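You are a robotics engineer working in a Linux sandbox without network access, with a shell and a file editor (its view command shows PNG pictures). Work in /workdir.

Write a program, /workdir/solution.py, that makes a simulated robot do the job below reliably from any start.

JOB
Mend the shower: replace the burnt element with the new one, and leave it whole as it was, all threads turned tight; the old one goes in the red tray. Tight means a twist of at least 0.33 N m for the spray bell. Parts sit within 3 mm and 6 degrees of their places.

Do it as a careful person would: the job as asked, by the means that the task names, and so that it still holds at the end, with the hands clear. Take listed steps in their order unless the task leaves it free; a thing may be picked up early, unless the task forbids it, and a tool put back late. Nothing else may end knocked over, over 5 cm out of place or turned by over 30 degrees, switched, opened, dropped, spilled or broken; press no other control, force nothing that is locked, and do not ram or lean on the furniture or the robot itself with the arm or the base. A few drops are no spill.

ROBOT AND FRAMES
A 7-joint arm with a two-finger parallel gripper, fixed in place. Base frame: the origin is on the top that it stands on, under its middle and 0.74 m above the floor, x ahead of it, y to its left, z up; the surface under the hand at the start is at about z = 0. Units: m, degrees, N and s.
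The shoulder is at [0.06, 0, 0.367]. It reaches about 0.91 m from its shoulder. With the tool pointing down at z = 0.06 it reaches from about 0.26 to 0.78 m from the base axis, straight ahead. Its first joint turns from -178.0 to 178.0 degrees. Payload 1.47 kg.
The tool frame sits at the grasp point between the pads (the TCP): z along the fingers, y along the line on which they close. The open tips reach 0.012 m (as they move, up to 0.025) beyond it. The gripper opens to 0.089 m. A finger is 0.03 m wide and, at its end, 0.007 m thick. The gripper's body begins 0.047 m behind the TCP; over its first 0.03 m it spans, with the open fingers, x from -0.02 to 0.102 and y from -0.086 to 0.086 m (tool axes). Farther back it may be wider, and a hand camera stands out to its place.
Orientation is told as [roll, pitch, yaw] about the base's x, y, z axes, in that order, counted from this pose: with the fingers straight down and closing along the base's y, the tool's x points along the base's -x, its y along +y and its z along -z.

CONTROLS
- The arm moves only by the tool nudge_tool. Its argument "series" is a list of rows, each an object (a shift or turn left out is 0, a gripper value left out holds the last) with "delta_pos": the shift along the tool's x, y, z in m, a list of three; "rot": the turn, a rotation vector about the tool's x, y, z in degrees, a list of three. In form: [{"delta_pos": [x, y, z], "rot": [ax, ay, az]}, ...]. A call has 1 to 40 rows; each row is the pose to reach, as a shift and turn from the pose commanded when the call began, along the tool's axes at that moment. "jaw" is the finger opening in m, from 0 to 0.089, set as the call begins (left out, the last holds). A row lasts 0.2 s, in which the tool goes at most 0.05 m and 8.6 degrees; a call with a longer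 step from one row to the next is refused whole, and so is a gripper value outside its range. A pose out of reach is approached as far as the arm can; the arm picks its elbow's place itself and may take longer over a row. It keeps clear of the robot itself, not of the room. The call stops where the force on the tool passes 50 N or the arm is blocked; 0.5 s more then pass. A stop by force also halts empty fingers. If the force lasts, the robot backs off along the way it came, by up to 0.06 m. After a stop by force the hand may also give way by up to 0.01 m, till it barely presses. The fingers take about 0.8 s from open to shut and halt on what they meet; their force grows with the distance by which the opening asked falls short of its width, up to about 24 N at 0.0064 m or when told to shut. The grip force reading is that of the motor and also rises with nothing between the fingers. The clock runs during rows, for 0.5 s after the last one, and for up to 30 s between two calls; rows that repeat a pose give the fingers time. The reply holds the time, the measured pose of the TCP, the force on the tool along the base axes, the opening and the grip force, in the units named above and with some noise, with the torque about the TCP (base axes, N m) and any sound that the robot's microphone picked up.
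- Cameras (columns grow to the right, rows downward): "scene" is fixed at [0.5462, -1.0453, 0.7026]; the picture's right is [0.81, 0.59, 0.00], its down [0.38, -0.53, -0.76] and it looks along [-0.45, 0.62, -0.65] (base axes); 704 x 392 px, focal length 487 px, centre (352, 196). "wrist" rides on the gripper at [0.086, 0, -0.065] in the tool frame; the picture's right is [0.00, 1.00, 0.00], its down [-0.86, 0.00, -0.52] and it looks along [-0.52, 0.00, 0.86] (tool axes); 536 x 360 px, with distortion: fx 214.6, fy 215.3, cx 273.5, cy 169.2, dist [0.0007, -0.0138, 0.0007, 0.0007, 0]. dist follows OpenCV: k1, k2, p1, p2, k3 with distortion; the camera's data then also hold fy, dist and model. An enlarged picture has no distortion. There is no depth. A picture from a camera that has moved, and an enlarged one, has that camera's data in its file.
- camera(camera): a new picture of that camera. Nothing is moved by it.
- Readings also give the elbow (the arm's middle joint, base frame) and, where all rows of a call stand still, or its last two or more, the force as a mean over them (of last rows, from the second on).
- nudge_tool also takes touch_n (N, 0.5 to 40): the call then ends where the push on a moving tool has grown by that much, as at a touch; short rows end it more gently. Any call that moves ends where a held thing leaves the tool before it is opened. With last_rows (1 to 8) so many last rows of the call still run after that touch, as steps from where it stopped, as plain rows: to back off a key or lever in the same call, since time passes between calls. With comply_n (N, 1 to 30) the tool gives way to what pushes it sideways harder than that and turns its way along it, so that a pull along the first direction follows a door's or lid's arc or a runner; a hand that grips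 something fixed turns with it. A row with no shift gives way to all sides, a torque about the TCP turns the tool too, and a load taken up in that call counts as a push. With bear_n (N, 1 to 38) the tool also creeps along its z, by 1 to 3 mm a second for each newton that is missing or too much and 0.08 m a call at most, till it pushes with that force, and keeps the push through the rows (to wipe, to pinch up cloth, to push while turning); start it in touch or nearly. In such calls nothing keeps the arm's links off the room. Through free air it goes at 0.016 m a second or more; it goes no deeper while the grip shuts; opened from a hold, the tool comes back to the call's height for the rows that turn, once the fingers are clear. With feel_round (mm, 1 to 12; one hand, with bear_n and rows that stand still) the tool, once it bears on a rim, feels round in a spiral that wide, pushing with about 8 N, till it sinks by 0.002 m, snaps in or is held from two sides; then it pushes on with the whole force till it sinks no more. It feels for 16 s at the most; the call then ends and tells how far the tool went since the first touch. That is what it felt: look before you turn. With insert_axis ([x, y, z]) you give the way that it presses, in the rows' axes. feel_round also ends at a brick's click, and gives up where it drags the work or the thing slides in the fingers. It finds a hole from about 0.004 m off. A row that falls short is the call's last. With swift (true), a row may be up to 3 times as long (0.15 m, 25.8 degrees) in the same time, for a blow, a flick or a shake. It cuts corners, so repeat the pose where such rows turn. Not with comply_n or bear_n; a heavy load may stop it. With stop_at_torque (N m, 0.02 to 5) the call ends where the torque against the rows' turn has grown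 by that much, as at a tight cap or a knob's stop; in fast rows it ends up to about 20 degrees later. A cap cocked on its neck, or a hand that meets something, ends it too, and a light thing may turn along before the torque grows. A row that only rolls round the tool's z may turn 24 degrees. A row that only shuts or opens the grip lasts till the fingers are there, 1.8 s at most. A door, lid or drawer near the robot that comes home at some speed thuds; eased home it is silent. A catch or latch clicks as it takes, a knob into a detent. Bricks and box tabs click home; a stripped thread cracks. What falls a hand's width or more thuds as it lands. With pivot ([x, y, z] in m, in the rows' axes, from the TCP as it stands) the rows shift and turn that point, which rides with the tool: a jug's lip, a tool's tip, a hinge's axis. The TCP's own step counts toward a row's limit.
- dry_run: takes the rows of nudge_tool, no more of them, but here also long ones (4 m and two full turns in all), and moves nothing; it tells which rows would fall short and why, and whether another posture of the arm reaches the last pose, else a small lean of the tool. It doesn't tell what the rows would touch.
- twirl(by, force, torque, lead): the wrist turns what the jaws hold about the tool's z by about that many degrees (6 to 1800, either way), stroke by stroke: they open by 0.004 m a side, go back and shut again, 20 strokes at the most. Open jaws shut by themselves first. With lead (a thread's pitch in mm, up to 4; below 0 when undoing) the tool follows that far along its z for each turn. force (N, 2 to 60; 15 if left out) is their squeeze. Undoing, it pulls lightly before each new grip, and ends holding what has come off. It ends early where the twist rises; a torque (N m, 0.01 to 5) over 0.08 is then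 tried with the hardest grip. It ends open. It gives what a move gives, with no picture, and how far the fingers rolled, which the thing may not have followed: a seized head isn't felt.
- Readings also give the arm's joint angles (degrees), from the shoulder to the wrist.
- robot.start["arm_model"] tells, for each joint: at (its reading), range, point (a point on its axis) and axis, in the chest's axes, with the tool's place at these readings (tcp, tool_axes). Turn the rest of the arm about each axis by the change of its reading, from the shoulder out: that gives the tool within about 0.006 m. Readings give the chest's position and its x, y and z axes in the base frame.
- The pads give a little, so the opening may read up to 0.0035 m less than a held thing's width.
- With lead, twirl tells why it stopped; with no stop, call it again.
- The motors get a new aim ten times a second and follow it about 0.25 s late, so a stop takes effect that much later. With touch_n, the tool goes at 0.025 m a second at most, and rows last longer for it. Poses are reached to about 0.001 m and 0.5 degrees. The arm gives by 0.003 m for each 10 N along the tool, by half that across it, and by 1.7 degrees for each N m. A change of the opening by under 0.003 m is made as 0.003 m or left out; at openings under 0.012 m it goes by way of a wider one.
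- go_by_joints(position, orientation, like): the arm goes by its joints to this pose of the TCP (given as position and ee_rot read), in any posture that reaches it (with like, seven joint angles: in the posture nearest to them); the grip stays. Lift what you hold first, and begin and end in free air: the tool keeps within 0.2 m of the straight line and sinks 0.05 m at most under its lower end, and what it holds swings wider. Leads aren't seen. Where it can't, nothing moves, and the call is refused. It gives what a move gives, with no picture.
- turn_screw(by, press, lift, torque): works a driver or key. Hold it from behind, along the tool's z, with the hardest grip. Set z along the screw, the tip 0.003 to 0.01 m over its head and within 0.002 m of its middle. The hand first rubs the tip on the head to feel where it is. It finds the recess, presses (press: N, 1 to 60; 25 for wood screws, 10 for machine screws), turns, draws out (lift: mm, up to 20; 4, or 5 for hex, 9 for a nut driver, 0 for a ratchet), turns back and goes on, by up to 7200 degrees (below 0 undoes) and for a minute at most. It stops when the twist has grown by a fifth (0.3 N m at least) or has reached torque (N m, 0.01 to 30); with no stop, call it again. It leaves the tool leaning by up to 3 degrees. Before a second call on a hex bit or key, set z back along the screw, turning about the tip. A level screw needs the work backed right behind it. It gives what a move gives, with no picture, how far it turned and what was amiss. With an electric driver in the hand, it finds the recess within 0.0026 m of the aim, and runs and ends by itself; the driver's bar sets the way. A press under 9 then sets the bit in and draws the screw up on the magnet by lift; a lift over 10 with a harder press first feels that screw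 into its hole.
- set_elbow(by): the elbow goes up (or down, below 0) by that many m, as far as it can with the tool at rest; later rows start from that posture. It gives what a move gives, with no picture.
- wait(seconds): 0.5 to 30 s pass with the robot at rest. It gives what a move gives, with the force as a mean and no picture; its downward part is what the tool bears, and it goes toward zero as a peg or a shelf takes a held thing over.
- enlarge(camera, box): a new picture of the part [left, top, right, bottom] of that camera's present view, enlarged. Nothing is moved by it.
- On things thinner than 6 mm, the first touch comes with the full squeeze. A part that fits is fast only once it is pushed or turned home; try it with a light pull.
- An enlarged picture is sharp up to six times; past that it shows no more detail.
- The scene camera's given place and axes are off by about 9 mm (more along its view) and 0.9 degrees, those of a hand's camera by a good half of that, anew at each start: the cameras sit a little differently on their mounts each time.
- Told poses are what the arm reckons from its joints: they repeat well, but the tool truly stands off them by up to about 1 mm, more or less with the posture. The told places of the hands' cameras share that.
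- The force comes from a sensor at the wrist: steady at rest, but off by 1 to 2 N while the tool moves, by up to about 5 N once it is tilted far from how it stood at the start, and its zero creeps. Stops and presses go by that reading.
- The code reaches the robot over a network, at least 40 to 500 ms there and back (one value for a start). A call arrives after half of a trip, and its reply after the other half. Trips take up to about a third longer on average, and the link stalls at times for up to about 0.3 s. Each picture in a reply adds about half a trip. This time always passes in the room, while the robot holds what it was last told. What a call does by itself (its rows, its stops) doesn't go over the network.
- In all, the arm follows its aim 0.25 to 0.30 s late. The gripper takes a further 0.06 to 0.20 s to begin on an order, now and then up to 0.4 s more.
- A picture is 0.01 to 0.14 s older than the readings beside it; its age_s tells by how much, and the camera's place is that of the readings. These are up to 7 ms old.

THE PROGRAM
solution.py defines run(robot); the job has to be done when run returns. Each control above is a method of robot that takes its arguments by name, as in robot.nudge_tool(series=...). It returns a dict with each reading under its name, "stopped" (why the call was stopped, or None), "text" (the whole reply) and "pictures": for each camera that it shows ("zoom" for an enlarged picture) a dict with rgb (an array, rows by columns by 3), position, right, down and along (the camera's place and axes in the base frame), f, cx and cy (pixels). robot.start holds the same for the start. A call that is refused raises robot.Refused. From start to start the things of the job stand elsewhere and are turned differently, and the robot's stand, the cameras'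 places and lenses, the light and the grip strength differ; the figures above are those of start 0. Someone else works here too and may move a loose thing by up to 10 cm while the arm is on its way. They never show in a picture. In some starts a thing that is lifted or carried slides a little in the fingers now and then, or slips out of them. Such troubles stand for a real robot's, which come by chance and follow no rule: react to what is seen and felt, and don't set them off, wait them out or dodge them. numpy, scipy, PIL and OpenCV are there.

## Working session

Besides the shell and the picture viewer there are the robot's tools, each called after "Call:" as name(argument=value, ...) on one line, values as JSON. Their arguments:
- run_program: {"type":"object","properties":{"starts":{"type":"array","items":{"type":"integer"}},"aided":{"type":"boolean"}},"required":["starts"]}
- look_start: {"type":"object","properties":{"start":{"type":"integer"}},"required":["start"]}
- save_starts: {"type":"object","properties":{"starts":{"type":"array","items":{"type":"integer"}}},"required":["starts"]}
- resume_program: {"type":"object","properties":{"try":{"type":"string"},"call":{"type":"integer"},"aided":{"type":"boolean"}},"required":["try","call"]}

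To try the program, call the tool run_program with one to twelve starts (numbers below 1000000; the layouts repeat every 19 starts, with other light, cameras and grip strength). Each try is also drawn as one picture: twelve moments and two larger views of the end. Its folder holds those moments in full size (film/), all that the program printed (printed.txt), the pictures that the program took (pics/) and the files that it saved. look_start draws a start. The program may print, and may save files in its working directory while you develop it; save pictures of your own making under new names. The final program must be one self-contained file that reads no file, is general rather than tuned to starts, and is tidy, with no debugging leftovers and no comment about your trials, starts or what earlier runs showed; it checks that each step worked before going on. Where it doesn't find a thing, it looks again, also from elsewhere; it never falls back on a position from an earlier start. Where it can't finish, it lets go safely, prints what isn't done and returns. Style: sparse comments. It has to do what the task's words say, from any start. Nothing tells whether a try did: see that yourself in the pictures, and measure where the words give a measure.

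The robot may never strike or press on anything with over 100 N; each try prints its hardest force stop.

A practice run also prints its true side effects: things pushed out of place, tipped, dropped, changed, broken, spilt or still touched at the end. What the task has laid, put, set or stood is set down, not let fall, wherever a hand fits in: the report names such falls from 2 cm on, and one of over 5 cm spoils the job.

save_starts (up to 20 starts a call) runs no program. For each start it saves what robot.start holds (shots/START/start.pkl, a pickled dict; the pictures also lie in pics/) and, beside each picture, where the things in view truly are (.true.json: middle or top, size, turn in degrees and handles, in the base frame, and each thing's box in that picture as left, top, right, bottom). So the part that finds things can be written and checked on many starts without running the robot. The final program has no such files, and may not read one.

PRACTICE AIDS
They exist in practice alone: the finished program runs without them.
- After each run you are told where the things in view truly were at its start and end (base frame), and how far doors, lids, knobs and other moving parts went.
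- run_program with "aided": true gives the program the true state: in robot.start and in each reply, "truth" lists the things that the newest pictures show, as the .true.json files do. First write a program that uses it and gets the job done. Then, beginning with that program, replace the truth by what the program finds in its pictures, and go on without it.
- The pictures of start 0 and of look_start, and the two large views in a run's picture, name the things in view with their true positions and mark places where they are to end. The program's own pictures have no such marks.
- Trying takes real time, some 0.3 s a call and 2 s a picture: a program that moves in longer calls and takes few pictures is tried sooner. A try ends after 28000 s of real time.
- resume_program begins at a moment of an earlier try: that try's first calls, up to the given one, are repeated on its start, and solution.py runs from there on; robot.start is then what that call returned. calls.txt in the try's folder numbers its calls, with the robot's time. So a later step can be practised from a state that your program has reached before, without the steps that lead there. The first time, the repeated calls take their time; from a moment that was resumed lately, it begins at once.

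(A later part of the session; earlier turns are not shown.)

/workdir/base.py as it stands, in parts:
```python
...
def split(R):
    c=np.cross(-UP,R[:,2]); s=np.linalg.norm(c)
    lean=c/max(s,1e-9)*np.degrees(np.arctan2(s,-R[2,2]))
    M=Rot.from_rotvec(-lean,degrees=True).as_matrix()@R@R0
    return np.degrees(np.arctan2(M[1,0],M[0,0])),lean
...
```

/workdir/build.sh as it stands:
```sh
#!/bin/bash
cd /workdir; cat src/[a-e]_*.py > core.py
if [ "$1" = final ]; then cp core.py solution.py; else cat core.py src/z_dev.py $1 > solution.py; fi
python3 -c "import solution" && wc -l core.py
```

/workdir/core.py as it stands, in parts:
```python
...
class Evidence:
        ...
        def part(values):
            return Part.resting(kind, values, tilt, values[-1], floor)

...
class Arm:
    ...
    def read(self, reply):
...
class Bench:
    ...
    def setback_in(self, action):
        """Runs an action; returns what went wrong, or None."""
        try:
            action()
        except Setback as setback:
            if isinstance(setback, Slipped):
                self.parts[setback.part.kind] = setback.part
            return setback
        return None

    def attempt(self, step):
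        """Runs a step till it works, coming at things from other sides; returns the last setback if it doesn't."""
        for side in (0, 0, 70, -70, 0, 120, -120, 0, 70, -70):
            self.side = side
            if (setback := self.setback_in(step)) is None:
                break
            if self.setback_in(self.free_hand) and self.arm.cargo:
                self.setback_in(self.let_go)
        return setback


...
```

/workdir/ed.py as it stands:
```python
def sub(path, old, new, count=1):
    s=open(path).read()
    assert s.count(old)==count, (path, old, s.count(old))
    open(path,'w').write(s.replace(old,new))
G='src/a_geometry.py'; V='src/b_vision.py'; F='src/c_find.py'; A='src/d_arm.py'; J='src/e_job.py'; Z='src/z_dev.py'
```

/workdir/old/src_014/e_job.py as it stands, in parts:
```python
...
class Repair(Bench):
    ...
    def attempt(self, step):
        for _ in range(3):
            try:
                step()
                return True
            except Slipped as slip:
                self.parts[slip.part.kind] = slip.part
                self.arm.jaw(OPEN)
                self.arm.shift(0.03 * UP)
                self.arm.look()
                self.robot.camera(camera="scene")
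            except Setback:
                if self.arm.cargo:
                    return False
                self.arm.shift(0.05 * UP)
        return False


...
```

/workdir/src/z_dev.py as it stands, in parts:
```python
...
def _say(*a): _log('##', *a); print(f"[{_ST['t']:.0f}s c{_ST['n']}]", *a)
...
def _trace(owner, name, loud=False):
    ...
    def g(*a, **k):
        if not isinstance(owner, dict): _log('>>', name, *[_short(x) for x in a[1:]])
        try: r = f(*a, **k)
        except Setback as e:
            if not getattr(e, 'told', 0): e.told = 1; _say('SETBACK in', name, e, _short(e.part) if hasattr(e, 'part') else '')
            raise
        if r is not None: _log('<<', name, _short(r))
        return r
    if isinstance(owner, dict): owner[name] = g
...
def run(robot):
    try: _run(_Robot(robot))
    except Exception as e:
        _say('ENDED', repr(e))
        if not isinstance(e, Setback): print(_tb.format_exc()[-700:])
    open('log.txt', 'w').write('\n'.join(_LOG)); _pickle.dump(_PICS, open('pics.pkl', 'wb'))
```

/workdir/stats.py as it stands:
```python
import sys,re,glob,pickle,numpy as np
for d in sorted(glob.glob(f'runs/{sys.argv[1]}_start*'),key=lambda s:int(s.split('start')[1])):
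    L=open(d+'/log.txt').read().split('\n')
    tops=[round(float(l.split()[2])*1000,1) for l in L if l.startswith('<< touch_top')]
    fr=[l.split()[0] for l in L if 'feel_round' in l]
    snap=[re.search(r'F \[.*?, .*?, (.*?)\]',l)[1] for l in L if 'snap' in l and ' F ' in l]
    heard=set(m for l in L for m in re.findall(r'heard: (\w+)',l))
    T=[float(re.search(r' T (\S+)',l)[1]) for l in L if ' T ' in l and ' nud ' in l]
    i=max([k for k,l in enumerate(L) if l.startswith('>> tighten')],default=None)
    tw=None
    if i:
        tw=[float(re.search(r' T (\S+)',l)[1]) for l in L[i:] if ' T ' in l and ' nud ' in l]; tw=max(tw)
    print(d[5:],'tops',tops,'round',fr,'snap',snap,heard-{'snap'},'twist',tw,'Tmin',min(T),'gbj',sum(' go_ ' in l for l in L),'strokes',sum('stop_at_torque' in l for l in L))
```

Call:
run_program(starts=[110,111,112,113,114,115,116,117], aided=true)

```text
start 110: the program ran to its end; ended at 531 s after 265 calls; force stops 0; side effects: none; picture: runs/027_start110/film.png
truly, at the start (base frame, m): new element middle [0.308, -0.47, 0.015], turned -58.0 degrees; spray bell middle [0.219, -0.417, 0.105], turned -45.0 degrees; scrap tray top [0.373, -0.574, 0.004], turned 43.0 degrees
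truly, at the end (base frame, m): spray bell middle [0.219, -0.417, 0.106], turned -122.0 degrees; burnt element middle [0.373, -0.574, 0.028], turned -45.0 degrees; scrap tray top [0.373, -0.574, 0.004], turned 43.0 degrees; shower leaflet middle [0.47, -0.315, 0.133], turned -33.0 degrees; red tray middle [0.373, -0.574, 0.011], turned 43.0 degrees
[213s c105] SETBACK in take the new element is no longer where it was seen 
lower new element calls 7
lower cover calls 9
lower spray bell calls 5
The shower is mended.

start 111: the program ran to its end; ended at 548 s after 254 calls; force stops 0; side effects: none; picture: runs/027_start111/film.png
truly, at the start (base frame, m): new element middle [0.657, -0.197, 0.015], turned 107.0 degrees; spray bell middle [0.5, -0.24, 0.105], turned 0.0 degrees; scrap tray top [0.821, -0.168, 0.004], turned -24.0 degrees
truly, at the end (base frame, m): spray bell middle [0.5, -0.24, 0.106], turned -95.0 degrees; burnt element middle [0.831, -0.169, 0.028], turned 6.0 degrees; scrap tray top [0.821, -0.168, 0.004], turned -24.0 degrees; shower leaflet middle [0.571, 0.021, 0.133], turned -2.0 degrees; red tray middle [0.821, -0.168, 0.011], turned -24.0 degrees
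[120s c56] SETBACK in set_down the spray bell slipped out of the fingers <spray bell [ 440.1 -420.   187.7] t0 h-54>
lower new element calls 5
lower cover calls 7
lower spray bell calls 5
The shower is mended.

start 112: the program ran to its end; ended at 458 s after 252 calls; force stops 0; side effects: none; picture: runs/027_start112/film.png
truly, at the start (base frame, m): new element middle [0.345, -0.505, 0.015], turned -156.0 degrees; spray bell middle [0.149, -0.417, 0.105], turned -45.0 degrees; scrap tray top [0.245, -0.598, 0.004], turned -26.0 degrees
truly, at the end (base frame, m): spray bell middle [0.149, -0.417, 0.106], turned 151.0 degrees; burnt element middle [0.244, -0.599, 0.028], turned -44.0 degrees; scrap tray top [0.245, -0.598, 0.004], turned -26.0 degrees; shower leaflet middle [0.337, -0.268, 0.133], turned -41.0 degrees; red tray middle [0.245, -0.598, 0.011], turned -26.0 degrees
lower new element calls 5
lower cover calls 7
lower spray bell calls 5
The shower is mended.

start 113: the program ran to its end; ended at 501 s after 257 calls; force stops 0; side effects: none; picture: runs/027_start113/film.png
truly, at the start (base frame, m): new element middle [0.337, -0.564, 0.015], turned 170.0 degrees; spray bell middle [0.29, -0.346, 0.105], turned -45.0 degrees; scrap tray top [0.454, -0.45, 0.004], turned 4.0 degrees
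truly, at the end (base frame, m): spray bell middle [0.29, -0.346, 0.106], turned -143.0 degrees; burnt element middle [0.456, -0.45, 0.028], turned -45.0 degrees; scrap tray top [0.454, -0.45, 0.004], turned 4.0 degrees; red tray middle [0.454, -0.45, 0.011], turned 4.0 degrees; shower leaflet middle [0.586, -0.243, 0.133], turned -38.0 degrees
[206s c105] SETBACK in take the new element is no longer where it was seen 
lower new element calls 5
lower cover calls 5
lower spray bell calls 5
The shower is mended.

start 114: the program ran to its end; ended at 474 s after 256 calls; force stops 0; side effects: none; picture: runs/027_start114/film.png
truly, at the start (base frame, m): new element middle [0.128, -0.567, 0.015], turned -64.0 degrees; spray bell middle [0.219, -0.488, 0.105], turned -45.0 degrees; scrap tray top [0.301, -0.647, 0.004], turned 48.0 degrees; shower leaflet middle [0.427, -0.304, 0.133], turned -38.0 degrees
truly, at the end (base frame, m): spray bell middle [0.219, -0.488, 0.106], turned -128.0 degrees; burnt element middle [0.299, -0.647, 0.028], turned -44.0 degrees; scrap tray top [0.301, -0.647, 0.004], turned 48.0 degrees; red tray middle [0.301, -0.647, 0.011], turned 48.0 degrees; shower leaflet middle [0.427, -0.304, 0.133], turned -38.0 degrees
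lower new element calls 9
lower cover calls 5
lower spray bell calls 5
The shower is mended.

start 115: the program ran to its end; ended at 477 s after 258 calls; force stops 0; side effects: none; picture: runs/027_start115/film.png
truly, at the start (base frame, m): new element middle [0.324, -0.521, 0.015], turned -179.0 degrees; spray bell middle [0.184, -0.382, 0.105], turned -45.0 degrees; scrap tray top [0.409, -0.603, 0.004], turned -64.0 degrees; shower leaflet middle [0.352, -0.143, 0.133], turned -40.0 degrees
truly, at the end (base frame, m): spray bell middle [0.184, -0.382, 0.106], turned 160.0 degrees; burnt element middle [0.409, -0.604, 0.028], turned -45.0 degrees; scrap tray top [0.409, -0.603, 0.004], turned -64.0 degrees; shower leaflet middle [0.352, -0.143, 0.133], turned -40.0 degrees; red tray middle [0.409, -0.603, 0.011], turned -64.0 degrees
lower new element calls 9
lower cover calls 7
lower spray bell calls 5
The shower is mended.

start 116: the program ran to its end; ended at 485 s after 256 calls; force stops 0; side effects: none; picture: runs/027_start116/film.png
truly, at the start (base frame, m): new element middle [0.186, -0.478, 0.015], turned 25.0 degrees; spray bell middle [0.219, -0.346, 0.105], turned -45.0 degrees; scrap tray top [0.392, -0.617, 0.004], turned -42.0 degrees; shower leaflet middle [0.423, -0.109, 0.133], turned -52.0 degrees; red tray middle [0.392, -0.617, 0.011], turned -42.0 degrees
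truly, at the end (base frame, m): spray bell middle [0.219, -0.346, 0.106], turned 132.0 degrees; burnt element middle [0.392, -0.618, 0.028], turned -45.0 degrees; scrap tray top [0.392, -0.617, 0.004], turned -42.0 degrees; shower leaflet middle [0.423, -0.109, 0.133], turned -52.0 degrees; red tray middle [0.392, -0.617, 0.011], turned -42.0 degrees
lower new element calls 13
lower cover calls 5
lower spray bell calls 5
The shower is mended.

start 117: the program ran to its end; ended at 603 s after 279 calls; force stops 0; side effects: none; picture: runs/027_start117/film.png
truly, at the start (base frame, m): new element middle [0.4, -0.458, 0.015], turned -123.0 degrees; spray bell middle [0.29, -0.346, 0.105], turned -45.0 degrees; scrap tray top [0.468, -0.585, 0.004], turned -14.0 degrees; shower leaflet middle [0.413, -0.154, 0.133], turned -53.0 degrees
truly, at the end (base frame, m): spray bell middle [0.29, -0.346, 0.106], turned -136.0 degrees; burnt element middle [0.471, -0.589, 0.028], turned -45.0 degrees; scrap tray top [0.468, -0.585, 0.004], turned -14.0 degrees; shower leaflet middle [0.413, -0.154, 0.133], turned -53.0 degrees; red tray middle [0.468, -0.585, 0.011], turned -14.0 degrees
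[269s c122] SETBACK in take the new element is no longer where it was seen 
lower new element calls 5
lower cover calls 9
lower spray bell calls 5
The shower is mended.
```

```bash
cd /workdir && grep -h "~ aim" runs/027*/log.txt | awk '{print $(NF-1), $NF}' | python3 -c "
import sys,numpy as np
a=np.array([l.split() for l in sys.stdin],float); print(len(a)); print(np.percentile(a,[50,90,95,99,100],axis=0)); print(np.sort(a[:,0])[-20:])"; python3 stats.py 027; grep -c leant runs/027*/log.txt; python3 - <<'E'
import glob
for r in sorted(glob.glob('/workdir/runs/027*')):
    L=open(r+'/log.txt').read().split('\n')
    prev=0
    for i,l in enumerate(L):
        if l.startswith('~ aim'):
            e=float(l.split()[2])
            if e>2 and e>prev+0.8: print(r[-3:],i,prev,'->',e, L[i-1][:200])
            prev=e
E
```

```text
1636
[[0.5   0.2  ]
 [0.9   0.4  ]
 [1.1   0.6  ]
 [1.8   1.265]
 [3.2   1.6  ]]
[1.7 1.7 1.8 1.8 1.8 1.8 1.8 1.9 1.9 1.9 1.9 1.9 2.  2.  2.  2.1 2.2 2.3
 3.  3.2]
027_start110 tops [-0.1, -0.5, -0.4, 0.8, -0.3, -0.7, 9.0, -0.2] round [] snap ['18.77'] {'pop'} twist 0.49 Tmin -0.16 gbj 0 strokes 4
027_start111 tops [-0.5, -0.9, -0.8, 0.5, -0.7, -0.8, 8.8, -0.3] round [] snap ['16.26'] {'pop', 'thud'} twist 0.49 Tmin -0.18 gbj 0 strokes 4
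027_start112 tops [0.4, -0.1, 0.4, 1.5, 0.4, 0.1, 9.4, 0.6] round [] snap ['15.6'] {'pop'} twist 0.46 Tmin -0.22 gbj 0 strokes 4
027_start113 tops [0.2, -0.2, 0.2, 1.2, 0.1, -0.2, 9.1, 0.6] round [] snap ['19.43'] {'pop'} twist 0.5 Tmin -0.2 gbj 0 strokes 4
027_start114 tops [0.3, 0.0, 0.2, 1.5, 0.2, 0.0, 9.2, 0.4] round [] snap ['16.35'] {'pop'} twist 0.45 Tmin -0.19 gbj 0 strokes 4
027_start115 tops [0.3, -0.3, 0.1, 1.3, 0.1, -0.2, 9.4, 0.3] round [] snap ['17.15'] {'pop'} twist 0.48 Tmin -0.16 gbj 0 strokes 4
027_start116 tops [0.1, -0.3, 0.0, 1.2, -0.1, -0.6, 9.1, 0.0] round [] snap ['16.6'] {'pop'} twist 0.45 Tmin -0.26 gbj 0 strokes 4
027_start117 tops [0.5, 0.0, 0.3, 1.4, 0.4, 0.0, 9.5, 0.6] round [] snap ['19.45'] {'pop'} twist 0.51 Tmin -0.17 gbj 0 strokes 4
runs/027_start110/log.txt:0
runs/027_start111/log.txt:0
runs/027_start112/log.txt:0
runs/027_start113/log.txt:0
runs/027_start114/log.txt:0
runs/027_start115/log.txt:0
runs/027_start116/log.txt:0
runs/027_start117/log.txt:0
111 621 0.6 -> 3.2 205 418.6 nud 10 {'touch_n': 4} [0.4996, -0.2395, 0.1644] [-0.1, -0.1, -68.9] F [-0.2, -2.1, -0.3] T -0.03 o 0.0524 q [-35, 19, 6, 121, -3, 39, -137] S 7: touch; the commanded pose now lies on the row
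112 604 0.5 -> 3.0 204 348.4 nud 1 {'jaw': 0.0687} [0.1486, -0.4171, 0.1771] [0.1, 0.1, -118.1] F [0.01, 0.51, 0.23] T -0.02 o 0.0687 q [-78, 6, 0, 137, 0, 36, -140] 
114 622 0.9 -> 2.3 208 364.9 nud 1 {'jaw': 0.0708} [0.2195, -0.4885, 0.1647] [-0.4, 0.4, -111.8] F [0.04, -0.05, -0.09] T -0.01 o 0.0707 q [-85, 22, 13, 117, -7, 41, -134] 
114 678 0.7 -> 2.1 233 433.7 nud 1 {'jaw': 0.068} [0.2196, -0.4877, 0.157] [-0.1, -0.1, -31.8] F [0.11, 0.13, -0.2] T -0.02 o 0.0675 q [-38, 26, -35, 117, 22, 42, 124] 
115 664 0.7 -> 2.2 229 415.2 nud 1 {'jaw': 0.068} [0.1841, -0.3815, 0.1595] [0.1, 0.0, -31.7] F [0.05, -0.32, -0.08] T 0.01 o 0.0676 q [-25, 7, -45, 142, 9, 32, 132] 
```

View /workdir/runs/027_start117/film.png

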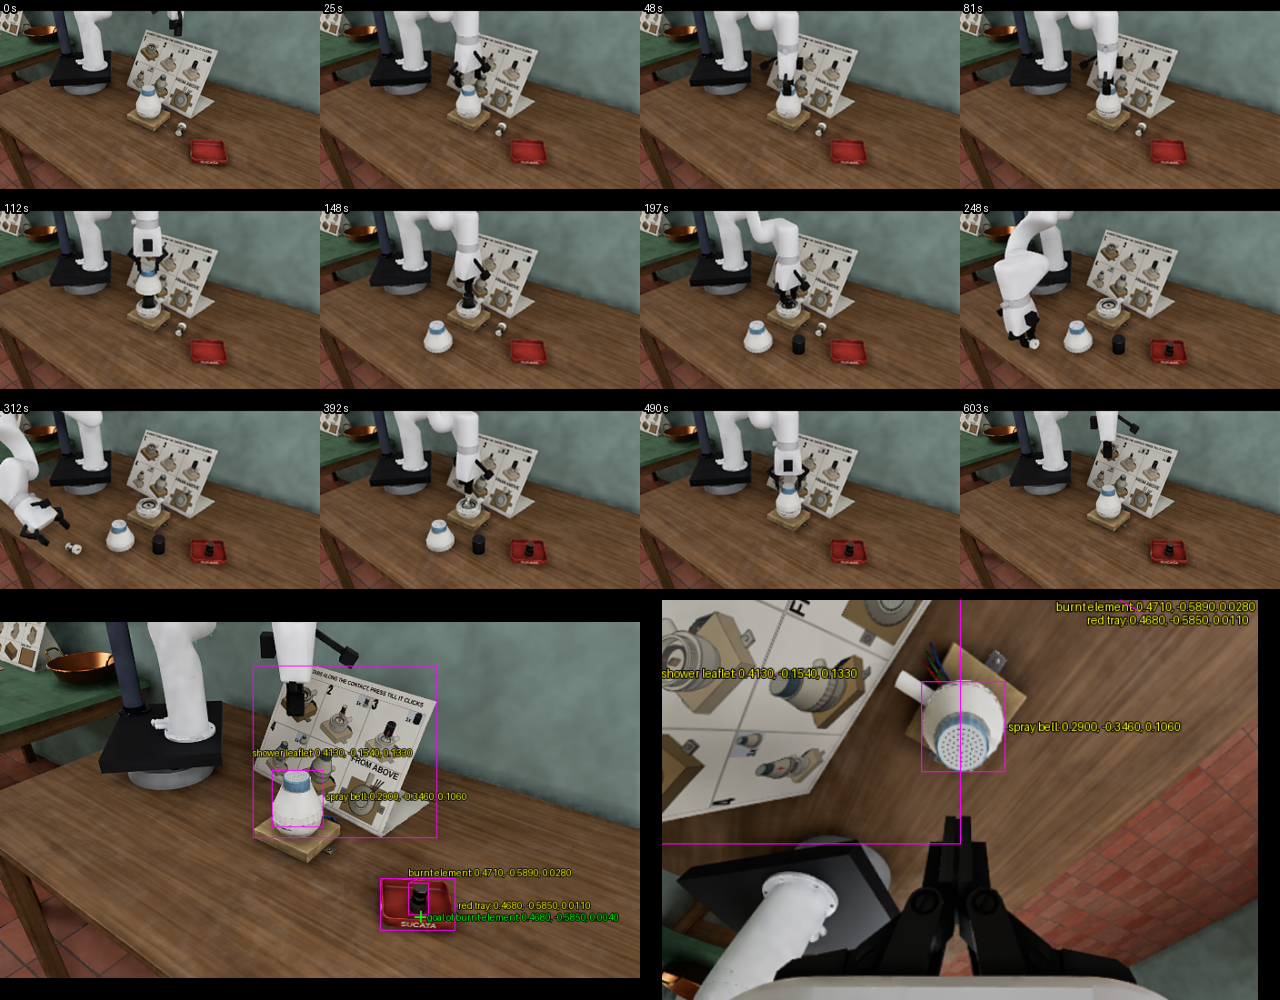

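```bash
cd /workdir && sed -n 575,625p runs/027_start112/log.txt | grep -v "~ aim" | cut -c1-230
```

```text
>> inspect <spray bell [  80.  -559.2   43. ] t0 h-0>
193 enlarge {'camera': 'wrist', 'box': [87, 31, 467, 285]}
<< fit_part (<spray bell [  80.  -560.7   43. ] t0 h-0>,0.8187)
<< inspect <spray bell [  80.  -560.7   43. ] t0 h-0>
>> close_on <spray bell [  80.  -560.7   43. ] t0 h-0> <grasp w0.0525 o0.072 c0.00 spin0 lean0>
194 328.2 nud 1 {'jaw': 0.0725} [0.079, -0.5595, 0.1418] [0.0, -0.1, 92.0] F [-0.34, 0.61, 0.19] T -0.02 o 0.0728 q [-78, 31, -10, 106, 7, 42, -5] 
195 329.2 nud 2  [0.0793, -0.5609, 0.116] [0.0, -0.1, 92.0] F [-0.2, 0.7, 0.2] T -0.02 o 0.0728 q [-79, 34, -9, 106, 8, 39, -5] 
196 331.4 nud 8 {'touch_n': 6} [0.0798, -0.5608, 0.0927] [0.0, -0.1, 92.0] F [-0.2, 0.7, 0.4] T -0.02 o 0.0728 q [-80, 37, -7, 106, 8, 37, -5] 
197 333.1 nud 1 {'jaw': 0.0} [0.0799, -0.5609, 0.0926] [0.0, -0.1, 92.0] F [-0.27, 0.71, 0.47] T -0.03 o 0.052 q [-80, 37, -7, 106, 7, 37, -5] 
198 334.4 nud 4  [0.0801, -0.561, 0.1228] [0.0, -0.1, 92.0] F [-0.4, 0.7, -0.7] T -0.02 o 0.052 q [-80, 34, -8, 106, 7, 40, -4] 
<< take <grasp w0.0525 o0.072 c0.00 spin0 lean0>
>> carry_over 61.9967
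199 339.9 nud 24  [0.148, -0.4173, 0.2368] [0.0, 0.2, -118.1] F [-0.3, 0.6, -0.5] T -0.02 o 0.052 q [-79, 0, 1, 134, 0, 47, -140] 
200 enlarge {'camera': 'wrist', 'box': [170, 119, 390, 266]}
<< fit_slide <spray bell [ 148.1 -417.2  175.7] t0 h-118>
201 341.0 nud 2  [0.1455, -0.417, 0.2364] [0.0, 0.2, -118.1] F [-0.1, 0.5, -0.4] T -0.03 o 0.052 q [-79, -1, 0, 134, 0, 47, -140] 
>> lower 0.0760
202 344.9 nud 17 {'touch_n': 4} [0.1458, -0.4171, 0.1883] [0.0, 0.2, -118.1] F [-0.4, 0.7, -0.6] T -0.02 o 0.052 q [-78, 4, 0, 136, 0, 38, -140] 
203 346.8 nud 10 {'touch_n': 4} [0.1486, -0.4171, 0.1771] [0.1, 0.2, -118.0] F [3.9, 1.6, 0.8] T 0.02 o 0.0507 q [-78, 6, 0, 137, 0, 36, -140] S 6: touch; the commanded pose now lies on the row's line, as far along as the tool got
>> let_go 0.0300
204 348.4 nud 1 {'jaw': 0.0687} [0.1486, -0.4171, 0.1771] [0.1, 0.1, -118.1] F [0.01, 0.51, 0.23] T -0.02 o 0.0687 q [-78, 6, 0, 137, 0, 36, -140] 
205 349.7 nud 4  [0.1451, -0.4176, 0.2077] [0.1, 0.1, -118.1] F [-0.1, 0.4, -0.1] T -0.03 o 0.0687 q [-78, 2, 0, 135, 0, 42, -140] 
>> feel_top spray bell 0.0200
>> touch_top spray bell 0.0200
206 350.9 nud 3  [0.1483, -0.4174, 0.1957] [0.0, 0.2, -118.1] F [-0.4, 0.5, 0.2] T -0.02 o 0.0687 q [-77, 3, 0, 136, 0, 39, -140] 
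207 352.5 nud 1 {'jaw': 0.0} [0.1483, -0.4173, 0.1957] [0.1, 0.2, -118.1] F [-0.26, 0.47, 0.14] T -0.02 o 0.0 q [-77, 3, 0, 136, 0, 39, -140] 
208 354.5 nud 10 {'touch_n': 3.0} [0.1487, -0.4181, 0.1818] [0.0, 0.1, -118.1] F [-0.4, 1.4, 1.5] T -0.03 o 0.0 q [-77, 5, 0, 136, 0, 37, -140] S 7: touch; the commanded pose now lies on the row's line, as far along as the tool go
<< touch_top 0.0094
209 355.5 nud 2  [0.1484, -0.4171, 0.1968] [0.0, 0.2, -118.1] F [-0.3, 0.4, 0.0] T -0.02 o 0.0 q [-77, 3, 0, 136, 0, 40, -140] 
<< feel_top 0.0094
>> grip_seated spray bell 0.0094 140.0000
210 356.7 nud 3  [0.1486, -0.4174, 0.1946] [0.1, 0.2, -118.1] F [-0.3, 0.5, 0.1] T -0.03 o 0.0 q [-77, 4, 0, 136, 0, 39, -140] 
>> close_on <spray bell [ 148.7 -417.3  114.4] t0 h0> <grasp w0.0525 o0.072 c0.00 spin140 lean0>
211 358.2 nud 1 {'jaw': 0.0725} [0.1486, -0.4173, 0.1946] [0.1, 0.2, -118.1] F [-0.25, 0.48, 0.13] T -0.02 o 0.0728 q [-77, 4, 0, 136, 0, 39, -140] 
```

```bash
cd /workdir && sed -n 140,330p src/a_geometry.py; cat src/b_vision.py
```

```text
    """A round part. Sections run from the foot up: (low, high, radius, radius, tone)."""
    name: str
    tone: str
    sections: tuple
    lying_tilt: float
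    width: float        # where it is gripped from above
    grip_depth: float   # of the fingertips below its top
    waist: float        # height at which it is gripped to be turned over
    holds: tuple        # (height, width) of the grips across it as it lies, the best first

    @property
    def length(self):
        return self.sections[-1][1]

    @property
    def radius(self):
        return self.sections[0][2]


def element_kind(name, body, coil):
    sections = ((0, 0.0135, 0.016, 0.016, body), (0.0135, 0.0445, 0.012, 0.012, coil),
                (0.0445, 0.048, 0.012, 0.011, body))
    holds = ((0.033, 0.0245), (0.039, 0.0245), (0.006, 0.032), (0.046, 0.0245), (0, 0.032), (-0.006, 0.032))
    return Kind(name, body, sections, 95.5, 0.0245, 0.024, 0.026, holds)


NEW = element_kind("new element", "white", "metal")
BURNT = element_kind("burnt element", "charred", "charred")
COVER = Kind("cover", "black", ((0, 0.054, 0.0225, 0.0225, "black"), (0.054, 0.056, 0.0225, 0.021, "black")),
             90.0, 0.0455, 0.025, 0.028,
             ((0.028, 0.0455), (0.012, 0.0455), (0.044, 0.0455), (0, 0.0455), (0.056, 0.0455)))
BELL = Kind("spray bell", "white",
            ((0, 0.018, 0.0505, 0.0505, "white"), (0.018, 0.066, 0.049, 0.027, "white"),
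             (0.066, 0.084, 0.0263, 0.0263, "blue"), (0.084, 0.086, 0.025, 0.025, "white")),
            109.0, 0.0525, 0.016, 0.08, ((0.085, 0.0525), (0.089, 0.0525)))


class Part:
    """A round part at some place; its axis runs from the foot to the top."""

    def __init__(self, kind, centre, axis=UP):
        self.kind, self.centre, self.axis = kind, np.array(centre, float), axis
        self.foot = self.centre - axis * kind.length / 2
        self.top = self.centre + axis * kind.length / 2
        self.tilt = np.degrees(np.arccos(np.clip(axis[2], -1, 1)))
        self.pieces = [Cone(self.foot, axis, *section) for section in kind.sections]

    @classmethod
    def resting(cls, kind, place, tilt=0.0, heading=0.0, floor=0.0):
        axis = direction(heading, tilt)
        lowest = min((end - kind.length / 2) * axis[2] - radius * np.hypot(*axis[:2])
                     for s in kind.sections for end, radius in zip(s[:2], s[2:4]))
        return cls(kind, at_height(place, floor - lowest), axis)

    def carried(self, start, end):
        """Where the part is once the hand that holds it has gone from one pose to another."""
        turn = end[1] @ start[1].T
        return Part(self.kind, end[0] + turn @ (self.centre - start[0]), turn @ self.axis)

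    def flipped(self):
        return Part(self.kind, self.centre, -self.axis)

    def seen_from(self, view):
        return self.pieces if (view.position - self.centre) @ self.axis > 0 else self.pieces[::-1]


class Tray:
    def __init__(self, x, y, heading):
        self.centre, self.axes = np.array([x, y, 0.0]), turned(UP, heading)
        self.pieces = [Box(self.centre, self.axes, [(-0.059, 0.059), (-0.049, 0.049), (0, 0.022)], "red")]


def block_pieces(centre, heading):
    """The block under the shower, with its lugs, the wires and the pipe."""
    axes = turned(UP, heading)
    return [Box(centre, axes, [(-0.093, 0.093), (-0.012, 0.012), (0, 0.005)]),
            Box(centre, axes, [(-0.07, 0.07), (-0.06, 0.06), (0, BLOCK_TOP)], "tan"),
            Box(centre, axes, [(0.012, 0.055), (0.04, 0.097), (0, 0.04)]),
            Cone(centre + 0.045 * UP, axes[:, 1], 0.04, 0.094, 0.011, 0.011, "white")]


def body_pieces(centre):
    return [Cone(centre, UP, BLOCK_TOP, SEAT, 0.051, 0.051, "white"),
            Cone(centre, UP, SEAT, NECK_TOP, 0.042, 0.042)]


def leaflet_pieces(x, y, heading):
    """The leaflet's leaning face and the foot behind it; heading runs along its lower edge."""
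    axes = turned(UP, heading)
    edge = np.array([x, y, 0.0])
    return [Box(edge, axes, [(-0.21, 0.21), (0.02, 0.19), (0, 0.02)]),
            Box(edge, axes @ turned([1, 0, 0], 61), [(-0.21, 0.21), (0, 0.304), (-0.003, 0)], "paper")]


STAND = [Cone(np.zeros(3), UP, 0, 0.11, 0.22, 0.22), Cone(np.zeros(3), UP, 0.11, 0.45, 0.14, 0.14)]


def tip_reach(opening):
    """How far the fingertips stand beyond the TCP."""
    return np.sqrt(0.055 ** 2 - (opening / 2 - 0.009) ** 2) - 0.0299


def finger_pieces(position, axes, opening):
    tip, inner = tip_reach(opening), opening / 2
    steps = ((0, 0.02, 0.007), (0.02, 0.045, 0.015), (0.045, 0.08, 0.042))
    return [Box(position, axes, [(-0.015, 0.015), (side * inner, side * (inner + thick)), (tip - back, tip - front)])
            for side in (-1, 1) for front, back, thick in steps]


def palm_piece(position, axes):
    return Box(position, axes, [(-0.0375, 0.0375), (-0.052, 0.052), (-0.15, -0.055)])


# ---------------------------------------------------------------- pictures

def ramp(value, low, high):
    return np.clip((value - low) / (high - low) * 2 - 1, -1, 1)


class View:
    """A picture with its camera's place. Colours are judged against the table's."""

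    def __init__(self, picture, position, axes, hand=()):
        self.rgb = picture["rgb"]
        self.focal = np.array([picture["f"], picture.get("fy", picture["f"])])
        self.middle = np.array([picture["cx"], picture["cy"]]) - 0.5
        self.size = np.array(self.rgb.shape[1::-1])
        self.told = np.array(position, float), np.array(axes, float)
        self.position, self.axes = self.told
        self.hand = list(hand)
        self.tones = {}

    def corrected(self, fix):
        self.position = self.told[0] + fix[:3] @ self.told[1]
        self.axes = Rotation.from_rotvec(fix[3:]).as_matrix() @ self.told[1]
        return self

    def depth(self, points):
        return (points - self.position) @ self.axes[2]

    def project(self, points):
        local = (points - self.position) @ self.axes.T
        return self.middle + self.focal * local[..., :2] / np.maximum(local[..., 2:], 1e-3)

    def on_level(self, pixels, z):
        flat = (np.asarray(pixels, float) - self.middle) / self.focal
        rays = flat @ self.axes[:2] + self.axes[2]
        return self.position + rays * (z - self.position[2]) / np.minimum(rays[..., 2:], -1e-3)

    def scale(self, point):
        return self.focal[0] / max(self.depth(point), 0.02)

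    def within_reach(self):
        """The pixels that look at the level of the table where the arm works."""
        places = self.on_level(np.dstack(np.meshgrid(*map(np.arange, self.size))), 0)
        reach = np.linalg.norm((places - SHOULDER)[..., :2], axis=-1)
        return (reach > 0.3) & (reach < 0.8)

    def log_colours(self):
        red, green, blue = cv2.split(np.log(cv2.GaussianBlur(self.rgb.astype(np.float32), (0, 0), 0.8) + 6))
        return np.dstack([red - green, blue - green, green])

    def table_colour(self, within):
        """The commonest warm colour among the pixels chosen."""
        colours = self.log_colours()[within]
        colours = colours[colours[:, 0] - colours[:, 1] > 0.25]
        counts, reds, blues = np.histogram2d(*colours[:, :2].T, 60, [(-0.2, 1.0), (-1.0, 0.2)])
        i, j = np.unravel_index(cv2.GaussianBlur(counts, (0, 0), 1.5).argmax(), counts.shape)
        return np.median(colours[np.hypot(*(colours[:, :2] - [reds[i], blues[j]]).T) < 0.08], 0)

    def judge(self, table):
        """Maps from -1 to 1 of how far each pixel looks like each tone."""
        red, blue, light = cv2.split(self.log_colours() - np.float32(table))
        grey, hue = (blue - red) / 0.63, red + 0.9 * blue
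        plain = (np.abs(grey) < 0.25) & (np.abs(hue) < 0.06)
        if plain.mean() > 0.15:
            light = light - np.clip(np.median(light[plain]), -0.5, 0.5)
            grey = grey - np.median(grey[plain])
        pale = np.minimum(ramp(grey, 0.15, 0.5), ramp(-np.abs(hue), -0.3, -0.15))
        bright = np.minimum(ramp(grey + 0.6 * light, 0.45, 0.95), pale)
        black = np.minimum(ramp(grey - 0.6 * light, 0.3, 0.7), ramp(-light, -0.6, 0.2))
        paper = np.min([ramp(grey, 0.25, 0.45), ramp(-np.abs(hue), -0.13, -0.08), ramp(light, -0.4, -0.1)], 0)
        self.tones = {
            "white": np.minimum(0.65 * pale + 0.35 * bright, ramp(light, -1.3, -0.7)),
            "paper": np.maximum(cv2.morphologyEx(paper, cv2.MORPH_CLOSE, np.ones((5, 5))), -0.3),
            "metal": 0.1 + 0.3 * pale,
            "black": black,
            "hollow": ramp(-light, 1.4, 2.0),
            "charred": np.maximum(black, np.minimum(pale, ramp(-light, -0.4, 0.0))),
            "blue": ramp(grey, 1.0, 1.4),
            "red": ramp(hue, 0.15, 0.35),
            "tan": np.minimum(ramp(0.1 * light - hue, 0.03, 0.11), ramp(-grey, -0.7, -0.4)),
            "brass": ramp(-grey, -0.5, 0.0),
            "table": np.minimum(ramp(-np.abs(grey + 0.1), -0.7, -0.5), ramp(-np.abs(hue), -0.16, -0.1))}
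        return self

    def hull(self, piece):
        points = piece.outline()
        points = points[self.depth(points) > 0.015]
        return cv2.convexHull(self.project(points).astype(np.float32))[:, 0] if len(points) else None

    def covered(self, pieces, margin=0.0):
        mask = np.zeros(self.rgb.shape[:2], np.uint8)
        for piece in pieces:
            hull = self.hull(piece)
            if hull is not None:
                corners = np.round(hull).astype(np.int32)
                cv2.fillConvexPoly(mask, corners, 1)
                rim = int(2 * margin * self.scale(piece.outline().mean(0)))
                cv2.polylines(mask, [corners], True, 1, int(np.clip(rim, 1, 40)))
        return mask > 0


class Evidence:
    """What a view says about an outline, leaving out the pixels that known things explain."""

    def __init__(self, view, known=(), margin=0.003):
        self.view = view
        self.open = ~(view.covered(known, margin) | view.covered(view.hand, 0.002))
        self.tones = {name: tone * self.open for name, tone in view.tones.items()}

    def draw(self, pieces, border=0):
        """The pieces' numbers, painted in their order, and the part of the picture that they fill."""
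        hulls = [self.view.hull(piece) for piece in pieces]
        seen = [hull for hull in hulls if hull is not None] or [np.zeros((1, 2))]
        low = np.clip(np.vstack(seen).min(0) - border, 0, self.view.size - 1).astype(int)
        high = np.clip(np.vstack(seen).max(0) + border + 2, low + 1, self.view.size).astype(int)
        labels = np.zeros((high - low)[::-1], np.uint8)
        for number, hull in enumerate(hulls, 1):
            if hull is not None:
                cv2.fillConvexPoly(labels, np.round((hull - low) * 16).astype(np.int32), number, shift=4)
        return labels, np.s_[low[1]:high[1], low[0]:high[0]]

    def score(self, pieces):
        labels, window = self.draw(pieces)
        return sum(float(self.tones[piece.tone][window][labels == number].sum())
                   for number, piece in enumerate(pieces, 1) if piece.tone)

    def mean(self, pieces, tone):
        """How far the pieces of a tone look like it, from -1 to 1; -1 if next to nothing of them is in view."""
        labels, window = self.draw(pieces)
        inside = np.isin(labels, [n for n, piece in enumerate(pieces, 1) if piece.tone == tone])
        return float(self.tones[tone][window][inside].mean()) if inside.sum() >= 20 else -1.0

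    def match(self, pieces, tone):
        """Near 1 where the tone fills the outline and ends there."""
        border = max(2, int(0.004 * self.view.scale(pieces[0].outline().mean(0))))
        labels, window = self.draw(pieces, border)
        inside = np.isin(labels, [n for n, piece in enumerate(pieces, 1) if piece.tone == tone])
        around = (cv2.distanceTransform(np.uint8(labels == 0), cv2.DIST_L2, 3) <= border) & (labels == 0)
        if inside.sum() < 20 or not around.any():
            return 0.0
        whole = cv2.contourArea(cv2.convexHull(np.vstack([self.view.hull(piece) for piece in pieces])))
        values = self.tones[tone][window]
        return float(values[inside].mean() - values[around].mean()) / 2 * min(1, 1.3 * (labels > 0).sum() / whole)

    def blobs(self, tone, z, least, most):
        """Places at height z of the patches of a tone whose area lies between least and most."""
        _, _, stats, middles = cv2.connectedComponentsWithStats(np.uint8(self.tones[tone] > 0))
        places = self.view.on_level(middles[1:], z)
        areas = stats[1:, 4] * (self.view.depth(places) / self.view.focal[0]) ** 2
        near = np.hypot(*(places - SHOULDER)[:, :2].T) < 1.0
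        return list(places[near & (areas > least) & (areas < most) & (stats[1:, 4] > 8)])


def fit(shape, starts, steps, evidences, halvings=4, keep=1):
    """The values at which shape(values) covers most of its tones, by a pattern search."""
    def score(values):
        pieces = shape(values)
        return sum(evidence.score(pieces) for evidence in evidences)

    moves = [move for move in itertools.product((-1, 0, 1), repeat=len(steps)) if 0 < np.abs(move).sum() <= 2]
    moves = np.array(sorted(moves, key=lambda move: np.abs(move).sum())) * steps
    results = []
    for values in sorted(np.array(starts, float), key=score)[-keep:]:
        best = score(values)
        for level in range(halvings):
            for _ in range(8):
                before = best
                for move in moves / 2 ** level:
                    if (trial := score(values + move)) > best:
                        values, best = values + move, trial
                if best == before:
                    break
        results.append((best, values))
    return max(results, key=lambda result: result[0])[::-1]
```

```bash
cd /workdir && cat src/c_find.py
```

```text
# ---------------------------------------------------------------- finding things

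def fit_part(kind, evidence, place, floor=0.0, halvings=4):
    """The resting pose near a place that suits the picture best, and how well it matches."""
    view, results = evidence.view, []
    step = kind.radius / 4
    for tilt in (0.0, kind.lying_tilt, 180.0):
        def part(values):
            return Part.resting(kind, values, tilt, values[-1], floor)

        if tilt % 180:
            starts = [[*(place + direction(heading) * shift * kind.length)[:2], heading]
                      for heading in range(0, 360, 30) for shift in (-0.4, 0, 0.35)]
            steps, keep = [step, step, 12], 3
        else:
            starts = [(place + direction(heading) * shift * kind.radius)[:2]
                      for heading in range(0, 360, 90) for shift in (0, 1)]
            steps, keep = [step, step], 1
        values, score = fit(lambda v: part(v).seen_from(view), starts, steps, [evidence], halvings, keep)
        results.append((score - abs(score) * 0.03 * (tilt == 180), part(values)))
    best = max(results, key=lambda result: result[0])[1]
    return best, evidence.match(best.seen_from(view), kind.tone)


def spot_parts(kind, evidence, near, within=0.6):
    """Likely poses of a part in a wide picture, with how well they match, the likeliest first."""
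    area = 2 * kind.radius * kind.length
    places = evidence.blobs(kind.tone, kind.radius, 0.1 * area, 3 * area)
    places.sort(key=lambda place: apart(place, near))
    found = [fit_part(kind, evidence, place, halvings=3) for place in places[:5] if apart(place, near) < within]
    return sorted((f for f in found if f[1] > 0.3), key=lambda f: 0.5 * apart(f[0].centre, near) - f[1])


def right_way_up(cover, evidence):
    """A standing cover that is seen from above shows whether its open end is up."""
    cover_up = cover if cover.tilt < 90 else cover.flipped()
    sight = evidence.view.position - cover_up.top
    if cover_up.tilt > 30 or sight[2] < 0.4 * np.linalg.norm(sight):
        return cover
    hollow = evidence.mean([Cone(cover_up.top, UP, 0, 0, 0.015, 0.015, "hollow")], "hollow") > 0
    return cover_up.flipped() if hollow else cover_up


def fit_slide(part, evidence):
    """The held part, moved along its axis to where the picture shows it."""
    def slid(values):
        return Part(part.kind, part.centre - values[0] * part.axis, part.axis)

    starts = np.arange(0, part.kind.grip_depth, 0.002)[:, None]
    return slid(fit(lambda v: slid(v).seen_from(evidence.view), starts, [0.001], [evidence], 2)[0])


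def spot_tray(evidence, hints=()):
    found = []
    for place in [*hints, *evidence.blobs("red", 0.011, 0.002, 0.03)]:
        starts = [[*place[:2], heading] for heading in range(0, 180, 30)]
        tray = Tray(*fit(lambda v: Tray(*v).pieces, starts, [0.008, 0.008, 10], [evidence], 3)[0])
        found.append((tray, evidence.match(tray.pieces, "red")))
    return max(found, key=lambda f: f[1], default=(None, 0.0))


def spot_showers(evidence, hints=()):
    """Places where a white bell with a blue nozzle stands on the shower's body, the likeliest first."""
    def shower(values):
        return body_pieces(at_height(values, 0))[:1] + Part.resting(BELL, values, floor=SEAT).pieces

    patches = evidence.blobs("blue", 0.137, 0.0001, 0.004) + evidence.blobs("white", 0.1, 0.004, 0.03)
    found = []
    for place in [*hints, *patches]:
        values, _ = fit(shower, [place[:2]], [0.012, 0.012], [evidence], 3)
        blue = evidence.mean(shower(values), "blue")
        if all(apart(values, other) > 0.03 for _, other in found):
            found.append((evidence.match(shower(values), "white") + 0.2 * blue, at_height(values, 0)))
    return [place for match, place in sorted(found, key=lambda f: -f[0]) if match > 0.1]


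def fit_block(centre, evidences):
    starts = [[heading] for heading in range(0, 360, 10)]
    return fit(lambda v: block_pieces(centre, v[0]), starts, [4], evidences)[0][0]


def fit_leaflet(centre, evidences):
    starts = [[*(centre + direction(h + 90) * gap + direction(h) * aside)[:2], h]
              for h in range(0, 360, 20) for gap in (0.13, 0.25) for aside in (-0.15, 0, 0.15)]
    values, score = fit(lambda v: leaflet_pieces(*v)[1:], starts, [0.03, 0.03, 6], evidences, 4, 5)
    return leaflet_pieces(*values) if score > 10000 else []


def blade_heading(centre, evidence):
    """Heading of the brass contact in the empty seat."""
    def blade(values):
        axes = turned(UP, values[2])
        return [Box(at_height(values, 0), axes, [(-0.007, 0.007), (-0.0021, 0.0021), (SEAT, 0.070)], "brass"),
                Box(at_height(values, 0), axes, [(-0.007, 0.007), (-0.001, 0.001), (SEAT, BLADE_TOP)], "brass")]

    starts = [[*centre[:2], heading] for heading in range(0, 180, 15)]
    values, _ = fit(blade, starts, [0.0008, 0.0008, 6], [evidence])
    if evidence.match(blade(values), "brass") < 0.5:
        raise Unseen("the contact in the seat isn't seen")
    return values[2]


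def tab_heading(element, evidence):
    """Heading of the line through the upright element's brass tabs."""
    def with_tabs(values):
        axes = turned(UP, values[0])
        tabs = [Box(element.foot, axes, [(side * 0.0112, side * 0.0145), (-0.0024, 0.0024), (0.0135, 0.0142)], "brass")
                for side in (-1, 1)]
        return tabs + [Cone(element.foot, element.axis, 0.0165, NEW.length, 0.012, 0.0128)]

    facing = heading_of(evidence.view.position - element.foot)
    (heading,), _ = fit(with_tabs, [[facing + a] for a in range(-90, 90, 6)], [3], [evidence], 3)
    if evidence.mean(with_tabs([heading]), "brass") < 0:
        raise Unseen("the element's tabs aren't seen")
    return heading


HOLE_PITCH = 0.0048
HOLES = np.array([k * HOLE_PITCH * np.exp(2j * np.pi * j / (6 * k)) for k in range(1, 5) for j in range(6 * k)])


def spray_holes(view, face):
    """Pixels of the bell's holes, their places in its pattern, and the pattern's turn in radians."""
    mm = view.scale(face) / 1000
    grey = cv2.GaussianBlur(view.rgb[..., 1].astype(np.float32), (0, 0), 0.7)
    kernel = cv2.getStructuringElement(cv2.MORPH_ELLIPSE, (int(3.2 * mm) | 1,) * 2)
    dark = grey < 0.8 * cv2.morphologyEx(grey, cv2.MORPH_CLOSE, kernel)
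    _, _, stats, middles = cv2.connectedComponentsWithStats(np.uint8(dark))
    area = stats[:, 4] / mm ** 2
    pixels = middles[(area > 0.3) & (area < 3) & (stats[:, 2:4].max(1) < 2.6 * mm)]
    spots = view.on_level(pixels, face[2]) @ [1, 1j, 0]
    among = ((np.abs(spots[:, None] - spots) < 0.0075).sum(1) >= 3) & (np.abs(spots - face @ [1, 1j, 0]) < 0.036)
    pixels, spots = pixels[among], spots[among]
    if len(spots) < 25:
        raise Unseen("the spray holes aren't seen")
    ticks = np.arange(-0.008, 0.0081, 0.0005)
    centres = np.median(spots.real) + 1j * np.median(spots.imag) + (ticks[:, None] + 1j * ticks).ravel()
    rings = np.abs(spots - centres[:, None]) / HOLE_PITCH
    centre = centres[np.exp(-((rings - np.clip(rings.round(), 1, 4)) / 0.15) ** 2).sum(1).argmax()]
    turns = np.radians(np.arange(0, 60, 1.5))
    misses = np.abs((spots - centre)[None, :, None] - np.exp(1j * turns)[:, None, None] * HOLES)
    best = np.exp(-(misses.min(2) / 0.001) ** 2).sum(1).argmax()
    matched = misses[best].min(1) < 0.0018
    if matched.sum() < 25:
        raise Unseen("the spray holes don't form their pattern")
    return pixels[matched], HOLES[misses[best].argmin(1)][matched], turns[best]


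def calibrate(views, face, fix):
    """The camera's mounting error and the place of the bell's face, from views all round it."""
    found = [spray_holes(view.corrected(fix), face) for view in views]
    first = found[0][2]
    patterns = [holes * np.exp(1j * np.pi / 3 * np.round((turn - first) * 3 / np.pi)) for _, holes, turn in found]

    def misses(x):
        seen = [view.corrected(x[:6]).on_level(pixels, face[2]) for view, (pixels, _, _) in zip(views, found)]
        expected = x[6] + 1j * x[7] + np.concatenate(patterns) * np.exp(1j * x[8])
        errors = (np.vstack(seen) @ [1, 1j, 0] - expected) * 1000
        return np.r_[errors.real, errors.imag, x[:3] / 0.005, x[3:6] / 0.003]

    result = least_squares(misses, np.r_[fix, face[:2], first], x_scale=0.001)
    if np.sqrt(np.mean(result.fun ** 2)) > 0.6:
        raise Unseen("the views of the bell don't agree")
    return result.x[:6], at_height(result.x[6:8], face[2])
```

```bash
cd /workdir && python3 - <<'E'
from ed import *
sub(J, '''        except Setback as setback:
            if isinstance(setback, Slipped):
                self.parts[setback.part.kind] = setback.part
            return setback
        return None
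''', '''        except Slipped as slip:
            self.parts[slip.part.kind] = slip.part
            return slip
        except (Setback, ValueError, self.arm.robot.Refused) as setback:
            return setback
        return None
''')
sub(J, '''if (setback := self.setback_in(step)) is None:''', '''if not (setback := self.setback_in(step)):''')
sub('src/z_dev.py', '''            raise
        if r is not None''', '''            raise
        except Exception as e:
            if not getattr(e, 'told', 0): e.told = 1; _say('ERROR in', name, repr(e), _tb.format_exc()[-400:])
            raise
        if r is not None''')
E
./build.sh; grep -H "slipped" runs/01[5-9]*/printed.txt runs/02*/printed.txt | sed 's/runs.//; s/.printed.txt//' | cut -c1-170 | grep -v "^02[01]" | tail -40
```

```text
1542 core.py
017_start2:[299s c152] SETBACK in element_in the new element slipped out of the fingers <new element [ 220.  -345.6  128.5] t0 h109>
017_start3:[184s c94] SETBACK in burnt_out the burnt element slipped out of the fingers <burnt element [ 290.  -345.2  129.4] t0 h-146>
017_start4:[338s c173] SETBACK in carry_over the cover slipped out of the fingers <cover [ 115.8 -448.8  165.5] t0 h-10>
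017_start4:[399s c210] SETBACK in cover_on the cover slipped out of the fingers <cover [ 183.7 -452.   165.8] t0 h-137>
017_start5:[114s c60] SETBACK in park the spray bell slipped out of the fingers <spray bell [  80.1 -540.1   62.7] t0 h-49>
017_start6:[309s c149] SETBACK in element_in the new element slipped out of the fingers <new element [ 290.7 -417.7  129.4] t0 h-45>
017_start7:[356s c201] SETBACK in carry_over the spray bell slipped out of the fingers <spray bell [ 224.7 -553.4  187.4] t0 h152>
017_start7:[450s c258] SETBACK in bell_on the spray bell slipped out of the fingers <spray bell [ 289.8 -488.1  187.1] t0 h-88>
017_start9:[197s c97] SETBACK in into_tray the burnt element slipped out of the fingers <burnt element [ 380.7 -622.6   48. ] t0 h119>
017_start9:[334s c179] SETBACK in take the cover slipped out of the fingers <cover [ 461.1 -461.2   57.9] t0 h-139>
018_start10:[266s c131] SETBACK in upright the new element slipped out of the fingers <new element [219.3 302.5  64.9] t96 h-58>
019_start21:[102s c54] SETBACK in set_down the spray bell slipped out of the fingers <spray bell [ 420.5 -420.1  187.7] t0 h0>
022_start10:[267s c133] SETBACK in take the new element slipped out of the fingers <new element [421.3 461.3  45.1] t96 h141>
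022_start10:[414s c224] SETBACK in carry_over the spray bell slipped out of the fingers <spray bell [382.7 333.1 181. ] t0 h0>
022_start12:[228s c125] SETBACK in take the new element slipped out of the fingers <new element [  -3.1 -560.4   44.8] t95 h-8>
022_start12:[354s c207] SETBACK in carry_over the spray bell slipped out of the fingers <spray bell [ -26.4 -434.9  187.8] t0 h-68>
022_start70:[232s c126] SETBACK in upright the new element slipped out of the fingers <new element [ -81.  -520.    64.8] t95 h134>
022_start70:[253s c139] SETBACK in set_down the new element slipped out of the fingers <new element [-119.9 -460.2   45.6] t96 h128>
023_start75:[228s c109] SETBACK in take the new element slipped out of the fingers <new element [ 337.3 -564.2   45.1] t96 h170>
023_start75:[364s c186] SETBACK in carry_over the cover slipped out of the fingers <cover [  20.7 -441.1  156.7] t0 h99>
023_start80:[104s c53] SETBACK in take_off the spray bell slipped out of the fingers <spray bell [ 184.5 -452.7  184.4] t0 h155>
023_start91:[313s c175] SETBACK in carry_over the cover slipped out of the fingers <cover [  78.4 -429.8  166.1] t0 h32>
023_start91:[483s c282] SETBACK in carry_over the cover slipped out of the fingers <cover [ -95.1 -493.5  149.8] t0 h58>
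024_start79:[95s c52] SETBACK in take_off the spray bell slipped out of the fingers <spray bell [ 289.9 -347.5  132.8] t0 h83>
024_start85:[391s c195] SETBACK in take the spray bell slipped out of the fingers <spray bell [  80.  -460.    73.6] t0 h92>
024_start86:[271s c127] SETBACK in take the new element slipped out of the fingers <new element [420.8 460.2  44.8] t96 h142>
024_start86:[426s c212] SETBACK in take the spray bell slipped out of the fingers <spray bell [361.3 340.1  72.9] t0 h138>
024_start90:[360s c195] SETBACK in carry_over the spray bell slipped out of the fingers <spray bell [ 101.6 -500.2  187.5] t0 h64>
025_start102:[363s c197] SETBACK in carry_over the spray bell slipped out of the fingers <spray bell [ 107.4 -559.2  189.1] t0 h163>
025_start102:[384s c210] SETBACK in set_down the spray bell slipped out of the fingers <spray bell [  95.3 -521.6   80.2] t109 h-159>
025_start103:[353s c197] SETBACK in carry_over the spray bell slipped out of the fingers <spray bell [ 441.  -377.   186.7] t0 h-101>
025_start92:[126s c59] SETBACK in set_down the spray bell slipped out of the fingers <spray bell [ 440.3 -420.3  188.5] t0 h-8>
025_start95:[250s c126] SETBACK in take the new element slipped out of the fingers <new element [  22.7 -599.8   44.7] t95 h177>
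025_start95:[480s c243] SETBACK in take the spray bell slipped out of the fingers <spray bell [  -0.9 -461.5   73.7] t0 h82>
025_start95:[498s c256] SETBACK in carry_over the spray bell slipped out of the fingers <spray bell [  -4.9 -465.8  186.7] t0 h65>
026_start79:[1199s c796] SETBACK in carry_over the spray bell slipped out of the fingers <spray bell [ 156.  -477.2  169.7] t0 h-109>
026_start92:[783s c501] SETBACK in carry_over the spray bell slipped out of the fingers <spray bell [ 452.2 -382.9  181.9] t0 h102>
026_start92:[838s c533] SETBACK in take the spray bell slipped out of the fingers <spray bell [ 349.2 -385.    70.7] t109 h-132>
026_start95:[220s c111] SETBACK in set_down the new element slipped out of the fingers <new element [  76.9 -580.3   44.7] t96 h-123>
027_start111:[120s c56] SETBACK in set_down the spray bell slipped out of the fingers <spray bell [ 440.1 -420.   187.7] t0 h-54>
```

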